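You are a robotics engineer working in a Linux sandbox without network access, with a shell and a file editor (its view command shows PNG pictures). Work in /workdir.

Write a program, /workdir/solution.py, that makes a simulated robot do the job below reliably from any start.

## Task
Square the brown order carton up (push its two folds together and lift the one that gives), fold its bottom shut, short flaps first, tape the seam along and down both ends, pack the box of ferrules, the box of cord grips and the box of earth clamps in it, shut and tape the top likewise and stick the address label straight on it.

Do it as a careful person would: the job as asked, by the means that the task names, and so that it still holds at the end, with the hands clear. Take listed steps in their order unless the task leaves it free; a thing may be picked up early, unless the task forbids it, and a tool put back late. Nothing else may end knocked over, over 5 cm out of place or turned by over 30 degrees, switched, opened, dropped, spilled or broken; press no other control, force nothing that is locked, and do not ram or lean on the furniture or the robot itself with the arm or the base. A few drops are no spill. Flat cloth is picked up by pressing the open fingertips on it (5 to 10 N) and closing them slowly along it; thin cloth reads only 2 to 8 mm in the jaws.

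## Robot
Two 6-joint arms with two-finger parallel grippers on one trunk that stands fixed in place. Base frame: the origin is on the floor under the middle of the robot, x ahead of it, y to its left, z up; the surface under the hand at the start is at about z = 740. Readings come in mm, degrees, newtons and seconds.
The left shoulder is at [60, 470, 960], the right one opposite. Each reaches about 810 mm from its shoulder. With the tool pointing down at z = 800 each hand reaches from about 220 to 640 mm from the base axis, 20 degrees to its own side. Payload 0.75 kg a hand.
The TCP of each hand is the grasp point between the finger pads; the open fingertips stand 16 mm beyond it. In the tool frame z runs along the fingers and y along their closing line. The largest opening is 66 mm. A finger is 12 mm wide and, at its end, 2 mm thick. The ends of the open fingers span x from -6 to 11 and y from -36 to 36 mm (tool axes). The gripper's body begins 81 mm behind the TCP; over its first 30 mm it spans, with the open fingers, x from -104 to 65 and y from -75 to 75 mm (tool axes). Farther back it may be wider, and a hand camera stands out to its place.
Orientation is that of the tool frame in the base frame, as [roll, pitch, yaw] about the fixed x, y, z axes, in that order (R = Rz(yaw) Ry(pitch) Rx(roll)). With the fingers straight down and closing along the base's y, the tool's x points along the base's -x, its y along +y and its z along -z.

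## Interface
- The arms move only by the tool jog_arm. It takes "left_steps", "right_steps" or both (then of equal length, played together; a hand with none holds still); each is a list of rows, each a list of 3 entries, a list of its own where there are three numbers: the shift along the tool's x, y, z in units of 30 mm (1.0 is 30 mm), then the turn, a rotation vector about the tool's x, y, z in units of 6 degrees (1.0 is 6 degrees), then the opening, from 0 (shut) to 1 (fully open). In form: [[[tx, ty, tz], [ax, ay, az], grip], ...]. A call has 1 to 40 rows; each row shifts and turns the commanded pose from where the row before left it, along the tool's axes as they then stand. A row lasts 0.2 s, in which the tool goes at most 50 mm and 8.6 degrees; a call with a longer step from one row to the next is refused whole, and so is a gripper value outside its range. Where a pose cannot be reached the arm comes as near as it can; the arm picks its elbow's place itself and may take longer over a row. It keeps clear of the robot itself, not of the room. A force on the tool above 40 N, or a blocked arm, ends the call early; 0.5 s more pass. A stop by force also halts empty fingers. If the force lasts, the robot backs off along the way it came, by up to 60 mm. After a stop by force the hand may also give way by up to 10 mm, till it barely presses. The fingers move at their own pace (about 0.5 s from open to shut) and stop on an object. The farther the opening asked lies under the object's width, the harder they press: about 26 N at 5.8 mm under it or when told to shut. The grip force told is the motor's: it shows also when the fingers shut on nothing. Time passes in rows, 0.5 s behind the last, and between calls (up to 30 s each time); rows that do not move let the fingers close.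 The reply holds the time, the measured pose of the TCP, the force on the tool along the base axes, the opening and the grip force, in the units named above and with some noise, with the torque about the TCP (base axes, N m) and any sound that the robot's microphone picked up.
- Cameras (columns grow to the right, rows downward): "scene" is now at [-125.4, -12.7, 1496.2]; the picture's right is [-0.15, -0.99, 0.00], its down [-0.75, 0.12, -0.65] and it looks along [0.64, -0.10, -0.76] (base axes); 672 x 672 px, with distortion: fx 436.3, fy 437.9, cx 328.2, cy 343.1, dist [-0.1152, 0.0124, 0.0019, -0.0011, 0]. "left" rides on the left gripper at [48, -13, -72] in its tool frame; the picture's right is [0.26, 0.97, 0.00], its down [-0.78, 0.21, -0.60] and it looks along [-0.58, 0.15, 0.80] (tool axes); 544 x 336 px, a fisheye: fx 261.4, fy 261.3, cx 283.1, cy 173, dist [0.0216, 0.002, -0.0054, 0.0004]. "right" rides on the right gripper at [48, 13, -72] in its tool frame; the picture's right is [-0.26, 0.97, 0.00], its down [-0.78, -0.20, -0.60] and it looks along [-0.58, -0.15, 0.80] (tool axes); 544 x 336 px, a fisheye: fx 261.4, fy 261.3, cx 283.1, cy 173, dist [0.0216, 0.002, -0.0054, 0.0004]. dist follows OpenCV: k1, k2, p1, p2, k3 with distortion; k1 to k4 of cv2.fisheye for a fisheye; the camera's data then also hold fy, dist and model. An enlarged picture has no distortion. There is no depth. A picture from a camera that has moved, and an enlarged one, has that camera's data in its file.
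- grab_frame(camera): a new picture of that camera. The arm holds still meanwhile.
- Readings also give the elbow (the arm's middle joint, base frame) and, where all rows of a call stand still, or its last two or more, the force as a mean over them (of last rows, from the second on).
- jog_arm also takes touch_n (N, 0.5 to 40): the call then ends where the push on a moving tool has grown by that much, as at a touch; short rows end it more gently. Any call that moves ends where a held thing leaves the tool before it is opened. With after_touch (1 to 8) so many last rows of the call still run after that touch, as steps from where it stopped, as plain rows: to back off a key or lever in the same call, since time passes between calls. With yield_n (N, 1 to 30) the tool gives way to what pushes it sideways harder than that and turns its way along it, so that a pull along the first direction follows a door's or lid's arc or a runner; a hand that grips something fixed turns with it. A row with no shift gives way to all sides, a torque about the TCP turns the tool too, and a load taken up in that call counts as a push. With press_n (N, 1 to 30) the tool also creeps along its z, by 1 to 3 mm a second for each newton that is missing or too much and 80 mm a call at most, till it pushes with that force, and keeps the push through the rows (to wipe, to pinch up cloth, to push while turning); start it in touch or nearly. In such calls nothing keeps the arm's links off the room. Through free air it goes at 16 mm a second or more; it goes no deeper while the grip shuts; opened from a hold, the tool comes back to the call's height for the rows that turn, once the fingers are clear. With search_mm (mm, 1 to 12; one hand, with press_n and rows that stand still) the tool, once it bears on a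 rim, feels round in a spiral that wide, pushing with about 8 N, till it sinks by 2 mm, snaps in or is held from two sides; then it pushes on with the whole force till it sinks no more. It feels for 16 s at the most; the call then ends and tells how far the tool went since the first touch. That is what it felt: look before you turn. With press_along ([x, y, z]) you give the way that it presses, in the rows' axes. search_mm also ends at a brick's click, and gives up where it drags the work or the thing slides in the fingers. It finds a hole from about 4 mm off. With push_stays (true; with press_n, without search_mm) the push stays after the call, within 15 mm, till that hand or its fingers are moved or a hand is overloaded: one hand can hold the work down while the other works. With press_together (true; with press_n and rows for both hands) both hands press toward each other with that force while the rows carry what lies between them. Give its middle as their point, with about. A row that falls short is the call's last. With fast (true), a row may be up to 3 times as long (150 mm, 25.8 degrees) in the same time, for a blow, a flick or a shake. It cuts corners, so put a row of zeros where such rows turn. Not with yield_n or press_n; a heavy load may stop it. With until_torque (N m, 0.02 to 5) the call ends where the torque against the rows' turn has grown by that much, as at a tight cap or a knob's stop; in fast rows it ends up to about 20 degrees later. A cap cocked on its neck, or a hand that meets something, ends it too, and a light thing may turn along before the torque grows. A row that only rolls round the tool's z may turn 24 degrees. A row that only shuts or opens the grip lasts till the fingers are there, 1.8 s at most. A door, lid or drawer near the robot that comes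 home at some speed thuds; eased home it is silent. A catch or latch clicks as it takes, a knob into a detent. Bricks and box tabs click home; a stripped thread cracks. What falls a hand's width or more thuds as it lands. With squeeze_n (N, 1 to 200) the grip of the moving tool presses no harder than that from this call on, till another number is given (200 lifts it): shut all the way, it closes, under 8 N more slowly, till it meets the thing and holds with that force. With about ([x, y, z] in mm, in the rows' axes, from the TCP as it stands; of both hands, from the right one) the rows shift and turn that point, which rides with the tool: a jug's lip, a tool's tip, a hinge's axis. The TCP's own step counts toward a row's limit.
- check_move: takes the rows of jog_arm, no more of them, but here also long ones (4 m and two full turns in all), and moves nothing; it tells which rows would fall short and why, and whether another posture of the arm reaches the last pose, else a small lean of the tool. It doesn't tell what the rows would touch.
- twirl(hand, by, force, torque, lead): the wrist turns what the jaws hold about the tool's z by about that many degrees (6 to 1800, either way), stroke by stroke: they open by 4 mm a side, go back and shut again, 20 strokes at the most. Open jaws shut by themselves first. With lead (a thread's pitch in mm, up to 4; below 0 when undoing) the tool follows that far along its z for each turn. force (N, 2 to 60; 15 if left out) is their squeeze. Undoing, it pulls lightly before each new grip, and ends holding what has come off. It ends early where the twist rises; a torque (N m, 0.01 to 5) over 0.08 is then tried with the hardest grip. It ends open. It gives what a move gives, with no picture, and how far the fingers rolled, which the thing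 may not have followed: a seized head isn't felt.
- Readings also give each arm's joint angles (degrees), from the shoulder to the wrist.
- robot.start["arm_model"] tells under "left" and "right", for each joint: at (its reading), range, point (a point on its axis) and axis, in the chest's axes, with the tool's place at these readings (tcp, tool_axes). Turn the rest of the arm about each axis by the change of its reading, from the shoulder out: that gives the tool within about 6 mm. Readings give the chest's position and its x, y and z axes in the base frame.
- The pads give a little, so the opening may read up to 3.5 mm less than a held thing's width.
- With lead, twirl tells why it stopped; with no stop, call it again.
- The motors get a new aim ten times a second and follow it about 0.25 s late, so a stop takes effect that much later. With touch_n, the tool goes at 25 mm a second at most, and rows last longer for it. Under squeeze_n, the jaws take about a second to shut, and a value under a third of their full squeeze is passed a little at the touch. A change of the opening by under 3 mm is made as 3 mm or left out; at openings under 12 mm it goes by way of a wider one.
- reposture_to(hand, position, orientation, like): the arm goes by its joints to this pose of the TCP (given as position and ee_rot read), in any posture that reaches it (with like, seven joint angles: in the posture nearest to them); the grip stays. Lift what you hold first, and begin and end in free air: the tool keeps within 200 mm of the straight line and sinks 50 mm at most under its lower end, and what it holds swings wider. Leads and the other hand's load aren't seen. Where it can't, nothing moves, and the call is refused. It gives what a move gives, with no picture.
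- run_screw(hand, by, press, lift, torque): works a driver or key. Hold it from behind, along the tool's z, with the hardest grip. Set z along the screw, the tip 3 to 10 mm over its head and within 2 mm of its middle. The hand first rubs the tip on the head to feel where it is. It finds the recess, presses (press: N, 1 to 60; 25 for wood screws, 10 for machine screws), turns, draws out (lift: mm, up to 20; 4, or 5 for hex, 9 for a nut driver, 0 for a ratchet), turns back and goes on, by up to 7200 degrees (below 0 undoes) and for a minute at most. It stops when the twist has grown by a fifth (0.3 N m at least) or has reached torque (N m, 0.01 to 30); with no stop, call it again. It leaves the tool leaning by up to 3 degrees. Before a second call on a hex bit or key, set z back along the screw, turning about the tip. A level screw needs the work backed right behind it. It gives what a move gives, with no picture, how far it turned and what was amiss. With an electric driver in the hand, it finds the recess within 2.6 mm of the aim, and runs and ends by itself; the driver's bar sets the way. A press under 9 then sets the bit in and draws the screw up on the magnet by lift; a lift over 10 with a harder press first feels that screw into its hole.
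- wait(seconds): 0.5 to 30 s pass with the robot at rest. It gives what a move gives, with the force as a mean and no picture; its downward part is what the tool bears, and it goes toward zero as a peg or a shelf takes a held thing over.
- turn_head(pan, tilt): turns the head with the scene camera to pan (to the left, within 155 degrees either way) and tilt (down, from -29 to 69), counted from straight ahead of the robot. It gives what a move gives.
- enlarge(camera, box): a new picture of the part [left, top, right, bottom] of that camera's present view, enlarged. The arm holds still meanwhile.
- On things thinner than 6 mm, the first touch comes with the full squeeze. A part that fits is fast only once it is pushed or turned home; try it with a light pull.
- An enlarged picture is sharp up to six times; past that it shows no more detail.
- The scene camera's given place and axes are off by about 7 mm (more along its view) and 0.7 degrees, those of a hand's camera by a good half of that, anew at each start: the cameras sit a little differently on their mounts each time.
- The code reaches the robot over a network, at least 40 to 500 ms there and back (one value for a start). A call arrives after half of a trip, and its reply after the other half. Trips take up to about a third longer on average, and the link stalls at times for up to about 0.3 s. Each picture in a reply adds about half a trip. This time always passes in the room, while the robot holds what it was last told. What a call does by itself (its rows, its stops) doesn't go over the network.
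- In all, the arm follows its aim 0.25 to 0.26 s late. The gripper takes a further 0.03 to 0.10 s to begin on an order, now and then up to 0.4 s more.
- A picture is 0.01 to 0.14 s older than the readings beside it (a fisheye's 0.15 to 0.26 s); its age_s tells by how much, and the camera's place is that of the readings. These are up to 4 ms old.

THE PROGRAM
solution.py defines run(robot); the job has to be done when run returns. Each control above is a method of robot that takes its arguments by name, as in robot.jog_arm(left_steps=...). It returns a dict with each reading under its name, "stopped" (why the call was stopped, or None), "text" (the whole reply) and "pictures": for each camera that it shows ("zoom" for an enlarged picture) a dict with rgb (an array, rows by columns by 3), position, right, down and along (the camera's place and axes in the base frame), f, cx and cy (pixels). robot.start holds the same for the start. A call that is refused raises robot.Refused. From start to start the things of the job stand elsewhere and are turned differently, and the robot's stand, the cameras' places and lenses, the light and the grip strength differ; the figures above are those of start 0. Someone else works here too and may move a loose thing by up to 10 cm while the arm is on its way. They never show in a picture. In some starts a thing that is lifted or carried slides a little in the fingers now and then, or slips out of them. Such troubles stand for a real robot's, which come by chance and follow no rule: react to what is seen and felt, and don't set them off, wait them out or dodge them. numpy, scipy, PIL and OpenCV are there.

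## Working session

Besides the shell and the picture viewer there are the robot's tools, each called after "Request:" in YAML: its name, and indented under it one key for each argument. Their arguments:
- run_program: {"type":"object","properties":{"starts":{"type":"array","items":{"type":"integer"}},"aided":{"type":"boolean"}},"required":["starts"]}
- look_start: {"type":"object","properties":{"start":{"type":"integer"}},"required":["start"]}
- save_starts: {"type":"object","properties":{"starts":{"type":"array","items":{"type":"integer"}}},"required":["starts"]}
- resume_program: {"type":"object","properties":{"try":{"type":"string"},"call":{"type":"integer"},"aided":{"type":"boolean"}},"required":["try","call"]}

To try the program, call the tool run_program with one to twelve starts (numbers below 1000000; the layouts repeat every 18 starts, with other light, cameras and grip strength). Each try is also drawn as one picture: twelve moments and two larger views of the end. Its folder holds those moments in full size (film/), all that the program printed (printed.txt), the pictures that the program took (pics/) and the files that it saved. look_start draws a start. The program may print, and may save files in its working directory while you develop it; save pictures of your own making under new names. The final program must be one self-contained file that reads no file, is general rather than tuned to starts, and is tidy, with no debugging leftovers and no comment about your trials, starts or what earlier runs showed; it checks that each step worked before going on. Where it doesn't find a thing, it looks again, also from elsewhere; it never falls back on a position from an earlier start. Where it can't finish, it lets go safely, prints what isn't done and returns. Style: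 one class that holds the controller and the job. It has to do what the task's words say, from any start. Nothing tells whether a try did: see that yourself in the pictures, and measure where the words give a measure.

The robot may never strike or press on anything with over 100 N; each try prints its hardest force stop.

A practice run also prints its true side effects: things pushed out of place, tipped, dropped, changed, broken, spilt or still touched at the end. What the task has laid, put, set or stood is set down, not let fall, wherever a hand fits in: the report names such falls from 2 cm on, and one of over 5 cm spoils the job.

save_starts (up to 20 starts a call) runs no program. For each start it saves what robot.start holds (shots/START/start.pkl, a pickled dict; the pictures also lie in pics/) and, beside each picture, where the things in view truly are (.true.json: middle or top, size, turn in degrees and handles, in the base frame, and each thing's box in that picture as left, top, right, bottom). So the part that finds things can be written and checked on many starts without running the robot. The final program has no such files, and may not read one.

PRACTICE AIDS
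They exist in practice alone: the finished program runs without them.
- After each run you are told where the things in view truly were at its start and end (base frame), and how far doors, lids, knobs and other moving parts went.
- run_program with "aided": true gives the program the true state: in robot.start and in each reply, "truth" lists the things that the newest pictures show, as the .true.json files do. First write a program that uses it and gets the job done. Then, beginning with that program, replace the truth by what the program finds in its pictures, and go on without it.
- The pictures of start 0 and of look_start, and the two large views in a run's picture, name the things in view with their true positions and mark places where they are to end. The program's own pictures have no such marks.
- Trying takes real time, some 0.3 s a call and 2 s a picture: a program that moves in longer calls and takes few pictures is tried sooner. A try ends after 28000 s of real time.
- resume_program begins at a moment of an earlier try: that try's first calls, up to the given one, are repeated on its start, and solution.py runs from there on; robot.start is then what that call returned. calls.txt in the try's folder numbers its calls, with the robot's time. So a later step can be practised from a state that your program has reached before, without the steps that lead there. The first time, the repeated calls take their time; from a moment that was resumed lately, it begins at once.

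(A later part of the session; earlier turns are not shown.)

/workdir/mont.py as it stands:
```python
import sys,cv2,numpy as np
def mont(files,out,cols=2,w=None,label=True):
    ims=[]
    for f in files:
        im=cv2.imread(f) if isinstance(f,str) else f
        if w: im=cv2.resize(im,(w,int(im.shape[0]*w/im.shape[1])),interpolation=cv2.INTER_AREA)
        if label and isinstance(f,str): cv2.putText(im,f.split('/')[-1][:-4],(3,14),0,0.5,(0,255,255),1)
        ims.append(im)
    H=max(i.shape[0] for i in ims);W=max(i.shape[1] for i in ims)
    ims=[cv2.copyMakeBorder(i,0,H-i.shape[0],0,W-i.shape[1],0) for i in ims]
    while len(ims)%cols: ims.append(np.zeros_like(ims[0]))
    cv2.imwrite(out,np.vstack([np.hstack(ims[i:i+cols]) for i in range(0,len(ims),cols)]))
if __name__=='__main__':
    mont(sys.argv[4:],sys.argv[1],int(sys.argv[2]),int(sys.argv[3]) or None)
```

```bash
cd /workdir; cat > lg <<'E'
#!/bin/sh
# lg RUN_START from-pattern [n]
awk -v p="$2" '$0~p{f=1} f' runs/$1/log.txt | sed 's/  */ /g; s/ z866 tilt 90//; s/ z79[78] tilt 90//' | cut -c1-${4:-170} | head -${3:-30}
E
chmod +x lg; for s in 18 19 28 31 23 26 29 30 33; do echo S$s; awk '/standing it/{f=1} /folding its bottom done|FAILED/{f=0} f' runs/094_start$s/log.txt | grep -v crease: | awk '/legs/{print "   ",$0} /wedge:1118|wedge:1123|! #/{print}' | sed 's/  */ /g; s/ z866 tilt 90//; s/legs.*ang/ang/; s/q0.*th/th/; s/w0 //; s/R \[[^]]*\]//' | awk '{k=$0; sub(/#[0-9]+/,"",k); if($2=="ang"){a=$0} else {if(a)print a; a=""; print}}' | cut -c1-100| tr '\n' '|'; echo; done
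```

```text
S18
 #120 ang 88 [0 0 0 0] th 88.3 | #121 wedge:1118  m[4.2 2.2 9.7] F[-3 -6 14]| #122 wedge:1123  m[-0.8 3. 5.4] F[4 6 6]| #135 ang 88 [88 0 0 0] th 87.8 rB84| #138 wedge:1118  m[ 3.5 -3.1 12.6] F[8 5 6]| #139 wedge:1123  m[ 4.3 -4.1 7.3] F[-4 -6 4]| #151 ang 87 [88 0 86 0] th 87.2 lB86 rB83| ! #154 stopped in row 10 (right hand): the held thing left the tool| #160 ang 87 [88 0 93 0] th 87.4 lB91 rB83| #163 wedge:1118  m[-1.4 4.7 12.9] F[ 5 8 10]| ! #164 stopped in row 13 (right hand): the force on the tool passed its limit at 42 N (the readings| #164 wedge:1123  m[0. 0. 0.] F[-2 -2 3]|
S19
 #121 ang 88 [0 0 0 0] th 88.1 | #123 wedge:1118  m[-1.6 3.2 10.1] F[-3 -4 12]| #124 wedge:1123  m[-2.8 5.7 7.6] F[4 6 6]| #129 ang 89 [44 0 0 0] th 89.3 rB55| ! #132 stopped in row 9 (right hand): the held thing left the tool| #139 ang 88 [92 0 0 0] th 88.3 rB87| #141 wedge:1118  m[ 7.6 -1.5 9.5] F[9 6 6]| #142 wedge:1123  m[ 7. -0.7 6.6] F[-6 -5 4]| #154 ang 89 [92 0 86 0] th 88.9 lB86 rB87| ! #157 stopped in row 10 (right hand): the held thing left the tool| #163 ang 88 [92 0 92 0] th 88.6 lB91 rB87| #165 wedge:1118  m[ 2.9 4.1 13. ] F[6 8 9]| ! #166 stopped in row 16 (right hand): the force on the tool passed its limit at 44 N (the readings| #166 wedge:1123  m[0. 0. 0.] F[ 0 -1 4]|
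S28
 #116 ang 87 [0 0 0 0] th 86.3 | #118 wedge:1118  m[ 4.7 0.4 12.2] F[-2 -4 14]| #119 wedge:1123  m[1.5 1.3 5.9] F[2 5 4]| #131 ang 89 [92 0 0 0] th 87.6 rB87| #133 wedge:1118  m[ 6.5 -1.5 11.5] F[8 5 7]| #134 wedge:1123  m[ 7.1 -1.6 7.1] F[-5 -5 5]| #147 ang 88 [92 0 88 0] th 87.6 lB87 rB87| #149 wedge:1118  m[ 2.5 3.8 15.3] F[5 6 9]| ! #150 stopped in row 14 (right hand): the force on the tool passed its limit at 41 N (the readings| #150 wedge:1123  m[0. 0. 0.] F[0 1 4]|
S31
 #134 ang 90 [0 0 0 0] th 86.7 | #137 wedge:1118  m[2.5 1.2 9.7] F[-3 -4 12]| #138 wedge:1123  m[0.6 3. 6.6] F[3 5 5]| #143 ang 88 [41 0 0 0] th 87.0 rB55| ! #145 stopped in row 9 (right hand): the held thing left the tool| #152 ang 88 [100 0 0 0] th 87.2 rB96| #153 wedge:1118  m[ 3.7 -1.7 9.1] F[8 5 7]| #154 wedge:1123  m[ 4.2 -1.4 5.8] F[-4 -3 4]| #166 ang 92 [100 0 85 0] th 87.7 lB85 rB87| ! #168 stopped in row 9 (right hand): the held thing left the tool| #175 ang 88 [100 0 92 0] th 87.7 lB92 rB87| #176 wedge:1118  m[-0.8 6.2 10.6] F[3 6 8]| ! #177 stopped in row 14 (right hand): the force on the tool passed its limit at 45 N (the readings| #177 wedge:1123  m[0. 0. 0.] F[-2 0 4]|
S23
 #116 ang 87 [0 0 0 0] th 86.9 | #118 wedge:1118  m[ 1.3 1.3 14.4] F[-4 -4 15]| #119 wedge:1123  m[-2.2 3.7 6.9] F[4 7 5]| #124 ang 88 [39 0 0 0] th 87.7 rB55| ! #127 stopped in row 9 (right hand): the held thing left the tool| #134 ang 88 [92 0 0 0] th 87.5 rB88| #136 wedge:1118  m[ 4.7 -3.5 9.5] F[8 6 6]| #137 wedge:1123  m[ 9.6 -4. 11.2] F[-2 -4 6]| #142 ang 89 [92 0 56 0] th 88.5 lB54 rB88| ! #145 stopped in row 9 (right hand): the held thing left the tool| ! #146 stopped in row 1 (right hand): the held thing left the tool| #152 ang 88 [92 0 88 0] th 88.2 lB87 rB88| #156 wedge:1118  m[-0.2 3.9 13.7] F[6 8 9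]| #157 wedge:1123  m[0.5 1. 7.3] F[-4 -4 7]| #166 ang 88 [92 90 88 0] th 88.2 fB90 lB90 rB90| #167 wedge:1118  m[ 0.2 -0. 8.2] F[-6 -5 14]| #168 wedge:1123  m[1. 0.2 8.9] F[3 4 9]|
S26
 #118 ang 88 [0 0 0 0] th 87.7 | #120 wedge:1118  m[1.7 2.4 9.6] F[-4 -4 12]| #121 wedge:1123  m[-0.9 4.5 5.2] F[4 7 5]| #134 ang 88 [88 0 0 0] th 88.0 rB84| #138 wedge:1118  m[ 4.3 -0.4 10.3] F[8 7 6]| #139 wedge:1123  m[ 6. -0.1 6.9] F[ 0 -1 7]| #144 ang 90 [88 0 56 0] th 89.1 lB55 rB83| ! #147 stopped in row 10 (right hand): the held thing left the tool| #153 ang 89 [88 0 88 0] th 88.5 lB86 rB83| #155 wedge:1118  m[ 2.2 5.3 12.6] F[6 6 7]| #156 wedge:1123  m[3.1 5.3 7.9] F[-3 -3 5]| #165 ang 89 [88 90 88 0] th 88.0 fB90 lB90 rB90| #166 wedge:1118  m[1.1 0. 8.8] F[-5 -5 13]| #167 wedge:1123  m[ 4.3 -6.3 10.6] F[-1 -4 14]| #172 ang 86 [88 90 88 28] th 88.3 bB27 fB90 fT17 lB90 rB90| #174 wedge:1118  m[ 0.1 -0.7 1.6] F[-6 -8 2]| #175 wedge:1123  m[ 2. -6. 8.3] F[ 1 -1 10]|
S29
 #127 ang 87 [0 0 0 0] th 87.0 | #129 wedge:1118  m[ 3.6 2.5 11.8] F[-5 -4 11]| #130 wedge:1123  m[1.3 4.6 7.1] F[5 6 5]| #142 ang 87 [88 0 0 0] th 87.5 rB84| #144 wedge:1118  m[ 6.4 -3.9 9.5] F[8 6 6]| #145 wedge:1123  m[ 6. -3.4 7.9] F[-5 -7 4]| #150 ang 88 [88 0 54 0] th 88.4 lB53 rB84| ! #153 stopped in row 9 (right hand): the held thing left the tool| #160 ang 88 [88 0 88 0] th 88.3 lB86 rB84| #164 wedge:1118  m[ 0.2 3.7 11.7] F[6 7 7]| #165 wedge:1123  m[1.4 2.3 6.8] F[-3 -2 5]| #174 ang 88 [88 90 88 0] th 88.5 fB90 lB90 rB90| #175 wedge:1118  m[ 0.6 -0.2 9.9] F[-7 -5 14]| #176 wedge:1123  m[ 4.2 -6.7 12.2] F[ 0 -4 14]| #181 ang 88 [88 90 88 28] th 88.6 bB27 fB90 fT16 lB90 rB90| #183 wedge:1118  m[ 3.6 -0.9 3.1] F[-6 -8 3]| #184 wedge:1123  m[ 7.3 -6.6 10.6] F[ 1 -3 12]|
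S30
 #119 ang 87 [0 0 0 0] th 87.3 | #121 wedge:1118  m[ 3.5 4.2 11.1] F[-4 -4 12]| #122 wedge:1123  m[-2.9 7.2 8. ] F[1 4 5]| #136 ang 88 [91 0 0 0] th 88.2 rB88| #138 wedge:1118  m[ 4.9 -4.2 7.4] F[7 6 6]| #139 wedge:1123  m[ 8.2 -4.5 6.1] F[-4 -5 6]| #144 ang 88 [91 0 62 0] th 88.8 lB59 rB88| ! #146 stopped in row 10 (right hand): the held thing left the tool| #152 ang 88 [91 0 90 0] th 88.5 lB89 rB87| #156 wedge:1118  m[ 0.8 4.3 13.6] F[5 5 8]| #157 wedge:1123  m[2.6 5.1 8.3] F[-3 -2 5]| #166 ang 88 [91 90 90 0] th 87.2 fB90 lB90 rB90| #168 wedge:1118  m[ 1.1 -2.9 10.5] F[-4 -6 9]| #169 wedge:1123  m[ 1.5 -1.3 10.5] F[2 3 9]|
S33
 #119 ang 88 [0 0 0 0] th 88.9 | #120 wedge:1118  m[-0.8 3. 9.9] F[-7 -6 9]| #121 wedge:1123  m[-1.8 4.7 7.3] F[4 7 6]| #144 ang 88 [93 0 0 0] th 87.3 rB89| #145 wedge:1118  m[ 5. -2.5 9. ] F[9 7 7]| #146 wedge:1123  m[ 8.7 -3.9 8.8] F[-3 -5 6]| #151 ang 91 [93 0 57 0] th 90.2 lB53 rB89| ! #154 stopped in row 10 (right hand): the held thing left the tool| #160 ang 89 [93 0 86 0] th 89.2 lB82 rB88| ! #162 stopped in row 9 (right hand): the held thing left the tool| ! #163 stopped in row 1 (right hand): the held thing left the tool| #169 ang 89 [93 0 92 0] th 88.6 lB91 rB88| #171 wedge:1118  m[-0.4 5.3 10.7] F[5 8 6]| #172 wedge:1123  m[ 3.5 9.2 16.6] F[-1 -1 12]| #177 ang 88 [93 28 92 0] th 87.7 fB26 lB90 rB88| #178 wedge:1118  m[-0.1 2.6 3.9] F[6 6 5]| #179 wedge:1123  m[ 3. 7.8 11.6] F[-3 0 10]| #188 ang 92 [93 90 92 0] th 87.3 fB90 fT17 lB90 rB90| #189 wedge:1118  m[ 0.7 -1.8 7. ] F[-5 -6 10]| ! #190 stopped in row 12 (right hand): the force on the tool passed its limit at 40 N (the readings| #190 wedge:1123  m[0. 0. 0.] F[-2 -5 6]|
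```

```bash
cd /workdir; cat runs/094_start21/log.txt | head -4 | cut -c1-170; head -3 runs/094_start22/log.txt | cut -c1-170; ./lg 094_start23 "turning it round done" 400 | grep -v stroke: | head -36 | cut -c1-150; ls runs/094_start21/*.jpg runs/094_start22/*.jpg | head -20 | tr '\n' ' '
```

```text
   #10 tube [ 421.6 -170.3] yaw 14.5 ang 2 [0 0 0 0] q0.06 f0.38 | err [18.5 -2.8] -0.5 z742 tilt 0 th 2.0 
   #11 tube [ 421.6 -170.3] yaw 14.5 ang 2 [0 0 0 0] q0.05 f0.38 | err [18.5 -2.8] -0.5 z742 tilt 0 th 2.0 
FAILED #11 the carton is not to be seen as expected [('survey', 925), ('locate', 899)]
   #11 L [ 302.2  469.1 1054. ] err [ 1.1 -0.9 -1.4] [0. 0. 0.] w 66.0 0.1 q [  0 -22 110   0  92   0]
   #10 tube [ 516.  -265.7] yaw 1.3 ang 2 [0 0 0 0] q0.05 f0.37 | err [  0.5 -12.8] -0.7 z742 tilt 0 th 2.0 
   #11 tube [ 516.  -265.7] yaw 1.3 ang 2 [0 0 0 0] q0.05 f0.37 | err [  0.5 -12.8] -0.7 z742 tilt 0 th 2.0 
FAILED #11 the carton is not to be seen as expected [('survey', 925), ('locate', 899)]
== turning it round done: call 276 t=636
 #277 legs [ 349.8 -158.1] yaw -5.2 ang 88 [90 90 90 90] q0.50 f0.82 | err [ 21. 149.7] 0.8 th 88.1 bB90 fB90 lB90 rB91
 tape False
 #278 legs [ 349.8 -158.1] yaw -5.2 ang 88 [90 90 90 90] q0.50 f0.81 | err [ 21. 149.7] 0.8 th 88.1 bB90 fB90 lB90 rB91
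 #289 hold [-43. -17. -14.] 39.0 w 21.8 0.7369263658876335 true tip [-42.5 -12.6 -29.3] lean 38.6 roller err [-12.7 -13.3 0.9]
 #290 legs [ 349.8 -158.1] yaw -5.2 ang 88 [90 90 90 90] q0.50 f0.81 | err [ 21. 149.7] 0.8 th 88.1 bB90 fB90 lB90 rB91
 #294 legs [ 349.8 -158.1] yaw -5.2 ang 88 [90 90 90 90] q0.48 f0.80 | err [ 21. 149.7] 0.8 th 88.1 bB90 fB90 lB90 rB91
 #300 roll [66. 15. 0. 4.9] miss [-4.3 -2.4 -4.3] dq [ 0.7 -0.4 0.6 1.3 -0.2 -0.5] w 21.8 []
 #301 roll [66. 10.7 0. 4.9] miss [-3.9 -3.4 -2.9] dq [ 0.8 -0.6 0.6 1.8 -0.2 -1.5] w 21.8 []
 #303 roll [-118. -18.2 4. 0. ] miss [ 4.7 -6. 4.9] dq [ 0.3 -0.5 0.6 0.3 -0.7 -1.8] w 21.8 []
 #304 roll [-112.7 -18.2 4. 0. ] miss [ 1.2 -3.4 6.1] dq [ 0.8 -0.4 0.3 0.3 -0.8 -1.8] w 22.2 []
 #305 roll [-111.2 -10.2 4. 0. ] miss [ 1.3 -4.4 3.5] dq [ 0.7 -0.5 0.4 0.4 -0.7 -1.2] w 22.2 []
 #306 roll [-111.2 -26.2 4. 0. ] miss [ 2.8 -5.6 5.2] dq [ 0.7 -0.4 0.5 0.5 -0.9 -1.6] w 22.2 []
 #307 roll [-111.2 -34.2 4. 0. ] miss [ 4.1 -7.1 5.4] dq [ 0.5 -0.7 0.6 0.7 -0.9 -1.6] w 22.6 []
 #308 roll [-111.2 -42.2 4. 0. ] miss [ 4.6 -8.6 4.1] dq [ 0.5 -0.6 0.7 0.8 -0.9 -1.6] w 22.6 []
 #309 roll [-111.2 -50.2 4. 0. ] miss [ 5.9 -7.9 6.9] dq [ 0.4 -0.7 0.7 0.6 -1. -1.8] w 22.6 []
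 #310 roll [-111.2 -57.2 4. 0. ] miss [ 6.2 -9.5 6.1] dq [ 0.3 -0.7 0.6 1. -1. -1.9] w 22.6 []
 #314 hold [-44. -17. -14.] 39.0 w 22.2 0.7669141208312593 true tip [-41.4 -13.3 -28.9] lean 38.7 roller err [-18. -6.8 3.2]
 #315 legs [ 349.8 -158.1] yaw -5.2 ang 88 [90 90 90 90] q0.43 f0.81 | err [ 21. 148.7] 0.8 th 88.1 bB90 fB90 lB90 rB91
 tape False
 #321 roll [66. 15. 0. 5.6] miss [-3.4 -3.4 -8.1] dq [ 0.1 -0.1 0.5 1. 0.4 -0.1] w 22.2 ['rip']
 #322 roll [66. 9. 0. 5.6] miss [-2.8 -4.6 -6.4] dq [-0. -0.4 0.7 0.7 0.4 -0.1] w 22.2 []
 #323 roll [66. 3. 0. 5.6] miss [-2.5 -4.3 -5.8] dq [-0. -0.4 0.6 0.7 0.5 -0.3] w 23.0 []
 #325 roll [-118. -28.8 4.7 0. ] miss [ 7.9 -7.6 5.5] dq [-0. -0.3 0.9 -0. -0.9 -1.6] w 22.2 []
 #326 roll [-112. -28.8 4.7 0. ] miss [ 3.9 -2.4 8. ] dq [ 0.5 -0.3 0.6 -0.4 -0.8 -1.7] w 22.2 []
 #327 roll [-107.9 -28.8 4.7 0. ] miss [ 0.8 -0.4 8.9] dq [ 0.9 -0.6 0.4 -0.3 -0.8 -1.7] w 22.2 []
 #328 roll [-107.1 -20.8 4.7 0. ] miss [ 2.9 -2.3 4.6] dq [ 0.2 -0.6 0.6 -0.3 -0.5 -0.6] w 22.6 []
 #329 roll [-107.1 -36.8 4.7 0. ] miss [ 4.4 -4.7 5.4] dq [ 0.2 -0.7 0.8 -0.1 -0.8 -0.7] w 23.0 []
 #330 roll [-107.1 -44.8 4.7 0. ] miss [ 5.4 -4.9 6. ] dq [ 0.2 -0.4 0.8 -0.2 -0.9 -1.1] w 23.0 []
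 #331 roll [-107.1 -52.8 4.7 0. ] miss [ 6.6 -5.8 5.1] dq [-0.1 -0.4 0.9 -0.2 -0.7 -1. ] w 23.4 []
 #332 roll [-107.1 -60.8 4.7 0. ] miss [ 7.9 -7.4 5.7] dq [-0.1 -0.4 1.1 -0.2 -1. -0.9] w 23.4 []
 #333 roll [-107.1 -67.8 4.7 0. ] miss [ 8.6 -8.3 5.2] dq [-0.3 -0.4 0.9 0.1 -0.7 -1.3] w 23.8 []
 #337 hold [-45. -17. -15.] 38.2 w 22.2 0.761638952710563 true tip [-42.7 -13.3 -29.3] lean 38.8 roller err [-17.4 -5.3 2.9]
 #338 legs [ 350.1 -157. ] yaw -5.0 ang 88 [90 90 90 90] q0.45 f0.81 | err [ 20.3 149.8] 1.0 th 88.1 bB90 fB90 lB90 rB91
 tape False
 #344 roll [66. 15. 0. 6.3] miss [ -5.7 -5.2 -11. ] dq [ 0.3 -0.4 1. 1.3 0.4 0.1] w 22.2 []
runs/094_start21/fit0010.jpg runs/094_start21/fit0011.jpg runs/094_start21/fit0018.jpg runs/094_start21/fit0019.jpg runs/094_start21/fit0026.jpg runs/094_start21/fit0027.jpg runs/094_start22/fit0010.jpg runs/094_start22/fit0011.jpg runs/094_start22/fit0018.jpg runs/094_start22/fit0019.jpg runs/094_start22/fit0026.jpg runs/094_start22/fit0027.jpg 
```

```bash
cd /workdir; R=runs/094_start; ls ${R}23/fit03[0-9]*.jpg ${R}30/fit0[23][0-9]*.jpg | sed 's/.*fit//' | tr '\n' ' '; python3 mont.py /tmp/m.png 3 500 ${R}21/fit0010.jpg ${R}22/fit0010.jpg ${R}23/fit0277.jpg ${R}23/fit0315.jpg ${R}23/fit0373.jpg ${R}30/fit0348.jpg
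```

```text
0314.jpg 0315.jpg 0337.jpg 0338.jpg 0360.jpg 0361.jpg 0373.jpg 0374.jpg 0375.jpg 0389.jpg 0390.jpg 0394.jpg 0216.jpg 0217.jpg 0228.jpg 0230.jpg 0233.jpg 0240.jpg 0243.jpg 0251.jpg 0253.jpg 0254.jpg 0265.jpg 0266.jpg 0270.jpg 0289.jpg 0290.jpg 0313.jpg 0314.jpg 0336.jpg 0337.jpg 0348.jpg 0349.jpg 0350.jpg 0363.jpg 0364.jpg 0368.jpg 0389.jpg 0390.jpg 
```

View /tmp/m.png

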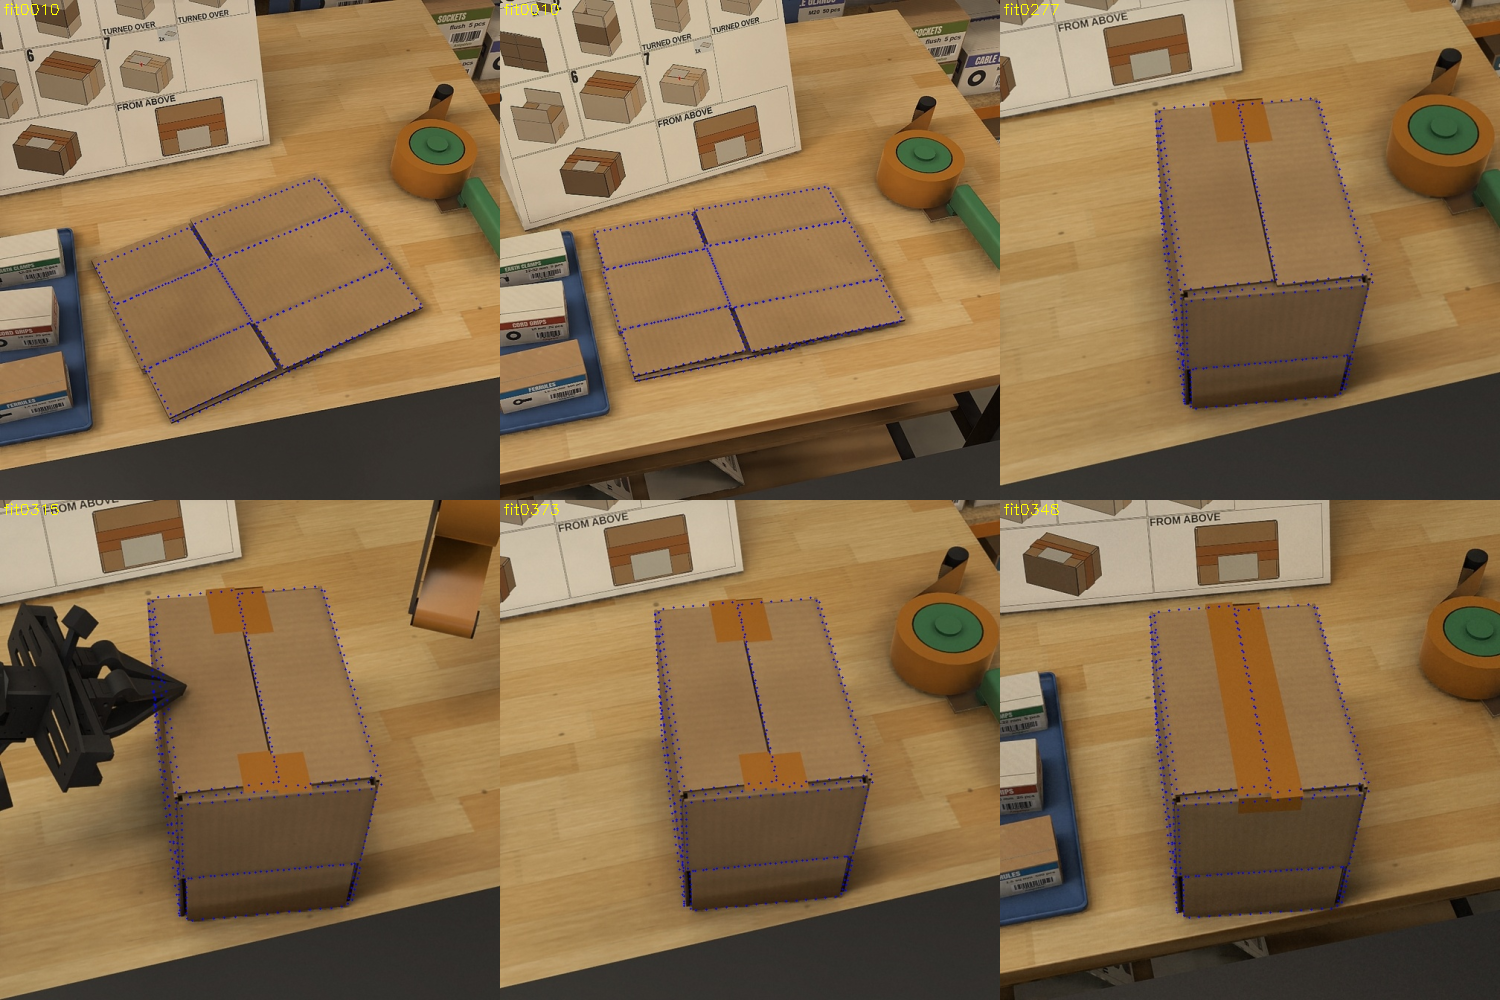

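```bash
cd /workdir; R=runs/094_start; for s in 23 30 26 29 33; do echo S$s; grep -h " hold \| tape \|== tap\|FAILED" ${R}$s/log.txt | sed 's/  */ /g; s/0\.\([0-9][0-9]\)[0-9]* true/.\1 true/' | cut -c1-125 | head -12; done;  python3 mont.py /tmp/m.png 4 400 ${R}23/fit0289.jpg ${R}23/fit0314.jpg ${R}30/fit0265.jpg ${R}30/fit0289.jpg; ./lg 094_start30 "turning it round done" 400 | grep roll.\\[ | head -11 | cut -c1-150
```

```text
S23
 tape False
 #189 hold [-40. -17. -13.] 39.4 w 22.2 .74 true tip [-39.7 -12.6 -27.8] lean 39.6 roller err [-14.4 -9. 0.6]
 #215 hold [-41.5 -17. -14. ] 36.4 w 22.2 .75 true tip [-40.3 -12.4 -28. ] lean 36.8 roller err [-15.7 -7.5 2.1]
 tape False
 #238 hold [-43. -17. -11.5] 34.9 w 22.2 .76 true tip [-40.5 -11. -28.4] lean 35.2 roller err [-19. -11.1 3.3]
 tape True
 tape True
== taping one end of its bottom done: call 254 t=582
 tape False
 #289 hold [-43. -17. -14.] 39.0 w 21.8 .73 true tip [-42.5 -12.6 -29.3] lean 38.6 roller err [-12.7 -13.3 0.9]
 #314 hold [-44. -17. -14.] 39.0 w 22.2 .76 true tip [-41.4 -13.3 -28.9] lean 38.7 roller err [-18. -6.8 3.2]
 tape False
S30
 tape False
 #190 hold [-40.5 -17. -11.5] 42.0 w 21.6 .72 true tip [-41. -18.8 -9.5] lean 41.7 roller err [ 0.8 0.2 -0.1]
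 #216 hold [-41.5 -17. -11.5] 36.4 w 21.6 .73 true tip [-40.8 -17.8 -10.8] lean 35.7 roller err [-3.1 -1.4 1.5]
 tape True
 tape True
== taping one end of its bottom done: call 229 t=549
 tape False
 #265 hold [-39. -17. -16.5] 39.0 w 21.9 .71 true tip [-38.4 -18.5 -14.8] lean 39.0 roller err [ 0.8 -0.5 0.9]
 #289 hold [-42. -17. -16.] 39.0 w 21.9 .71 true tip [-41.8 -17.6 -14.7] lean 38.7 roller err [-1.7 0.7 0.6]
 tape False
 #313 hold [-43.5 -17. -16. ] 37.5 w 22.1 .74 true tip [-42.9 -18. -15. ] lean 36.4 roller err [-7.9 0.1 2. ]
 tape False
S26
 tape False
 #196 hold [-33.5 -17. -10. ] 42.0 w 21.8 .71 true tip [-33. -15.8 -10.4] lean 42.6 roller err [2.6 1.3 0.1]
 #221 hold [-34.5 -17. -10.5] 41.3 w 22.0 .74 true tip [-34.6 -14.9 -10.9] lean 40.7 roller err [-4.7 -0.9 0.1]
 tape True
 tape True
== taping one end of its bottom done: call 235 t=525
 tape False
 #271 hold [-34. -17. -10.] 42.0 w 21.8 .71 true tip [-33.3 -15.1 -10.7] lean 42.7 roller err [2.2 0.4 0.1]
 #295 hold [-35. -17. -10.] 41.3 w 22.0 .74 true tip [-33.9 -14.2 -10.7] lean 40.5 roller err [-5.9 -1.3 1.2]
 tape True
 tape True
== taping the other end of its bottom done: call 310 t=694
S29
 tape False
 #204 hold [-34. -17. -9.] 42.0 w 21.8 .72 true tip [-33.5 -15. -1.4] lean 42.5 roller err [5.8 8.1 0.2]
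FAILED #209 the long flaps are not held shut [('tape', 1329)]
 tape False
 #237 hold [-32.5 -17. -5. ] 44.3 w 21.8 .73 true tip [-31.7 -15.1 2.9] lean 44.9 roller err [4.8 7.6 1. ]
 #262 hold [-31.5 -17. -3.5] 41.6 w 21.8 .76 true tip [-30.3 -15. 2. ] lean 42.6 roller err [1.7 8.5 0.8]
 tape True
 tape True
== taping one end of its bottom done: call 276 t=615
 tape False
 #310 hold [-30.5 -17. -10. ] 42.0 w 21.8 .72 true tip [-31.2 -14.5 -1.7] lean 42.2 roller err [ 5.2 4.9 -1.1]
 #334 hold [-31. -17. -7.5] 40.1 w 21.8 .74 true tip [-30.9 -15.3 -1.8] lean 40.6 roller err [ 0.9 7.8 -0.1]
S33
FAILED #190 a hand was stopped [('fold_flaps', 1176), ('fold_over', 1130), ('wedge', 1123), ('move', 406)]
FAILED #191 a hand was stopped [('move', 406)]
FAILED #192 the right hand cannot reach [ 334. -197. 1080.] [('move', 402)]
 tape False
 #234 hold [-36.5 -17. -7.5] 42.8 w 21.8 .74 true tip [-35.5 -19.5 -5.1] lean 42.9 roller err [ 5.6 -0.7 1.1]
 #258 hold [-37.5 -17. -8. ] 42.0 w 22.0 .76 true tip [-35.5 -19.6 -5.4] lean 41.4 roller err [ 0.1 -0.1 2.6]
 tape True
 tape True
== taping one end of its bottom done: call 272 t=679
 tape False
 #322 hold [-36. -17. -8.5] 42.4 w 21.8 .73 true tip [-35.1 -19.9 -5.8] lean 42.1 roller err [ 6.9 -3. 1. ]
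 #348 hold [-38. -17. -9.] 42.4 w 21.8 .75 true tip [-36.4 -19.5 -6.5] lean 41.9 roller err [1.9 0.2 1.9]
 #276 roll [66. 15. 0. 4.9] miss [-4. 0.3 -2.8] dq [ 0.6 -0.3 0.7 -0.1 0. -0.3] w 21.9 ['rip']
 #278 roll [-118. -13.8 4. 0. ] miss [ 3.9 -5.8 3. ] dq [ 0.2 -0.6 0.9 0.1 -0.5 -1. ] w 21.9 ['rip']
 #279 roll [-113.5 -13.8 4. 0. ] miss [ 1. -1.9 4.7] dq [ 0.7 -0.6 0.7 -0.3 -0.5 -1. ] w 21.9 []
 #280 roll [-112.3 -5.8 4. 0. ] miss [ 0.6 -2.9 1.8] dq [ 0.7 -0.6 1.1 -0.4 -0.6 0.1] w 21.9 []
 #281 roll [-112.3 -21.8 4. 0. ] miss [ 1. -3.4 4. ] dq [ 0.7 -0.6 0.8 -0.1 -0.8 -0.5] w 21.9 []
 #282 roll [-112.3 -29.8 4. 0. ] miss [ 1.8 -5.5 4.3] dq [ 0.6 -0.8 0.6 0.5 -0.9 -0.9] w 21.9 []
 #283 roll [-112.3 -37.8 4. 0. ] miss [ 2. -6.2 3.6] dq [ 0.7 -0.7 0.9 0.4 -1. -0.6] w 22.1 []
 #284 roll [-112.3 -45.8 4. 0. ] miss [ 2.7 -6.4 4.9] dq [ 0.6 -1. 0.9 0.4 -0.9 -0.9] w 22.1 []
 #285 roll [-112.3 -52.8 4. 0. ] miss [ 2.5 -7.7 4.1] dq [ 0.9 -0.7 1.2 0.4 -1.3 -0.4] w 22.1 []
 #298 roll [66. 15. 0. 5.6] miss [-3.8 -3.9 -5.8] dq [ 0.5 -0.3 0.8 1.2 0.2 -1.7] w 21.9 ['rip']
 #299 roll [66. 9.2 0. 5.6] miss [-5. -2.8 -3.5] dq [ 0.6 -0.8 0.8 1.5 0.8 -2.3] w 22.1 []
```

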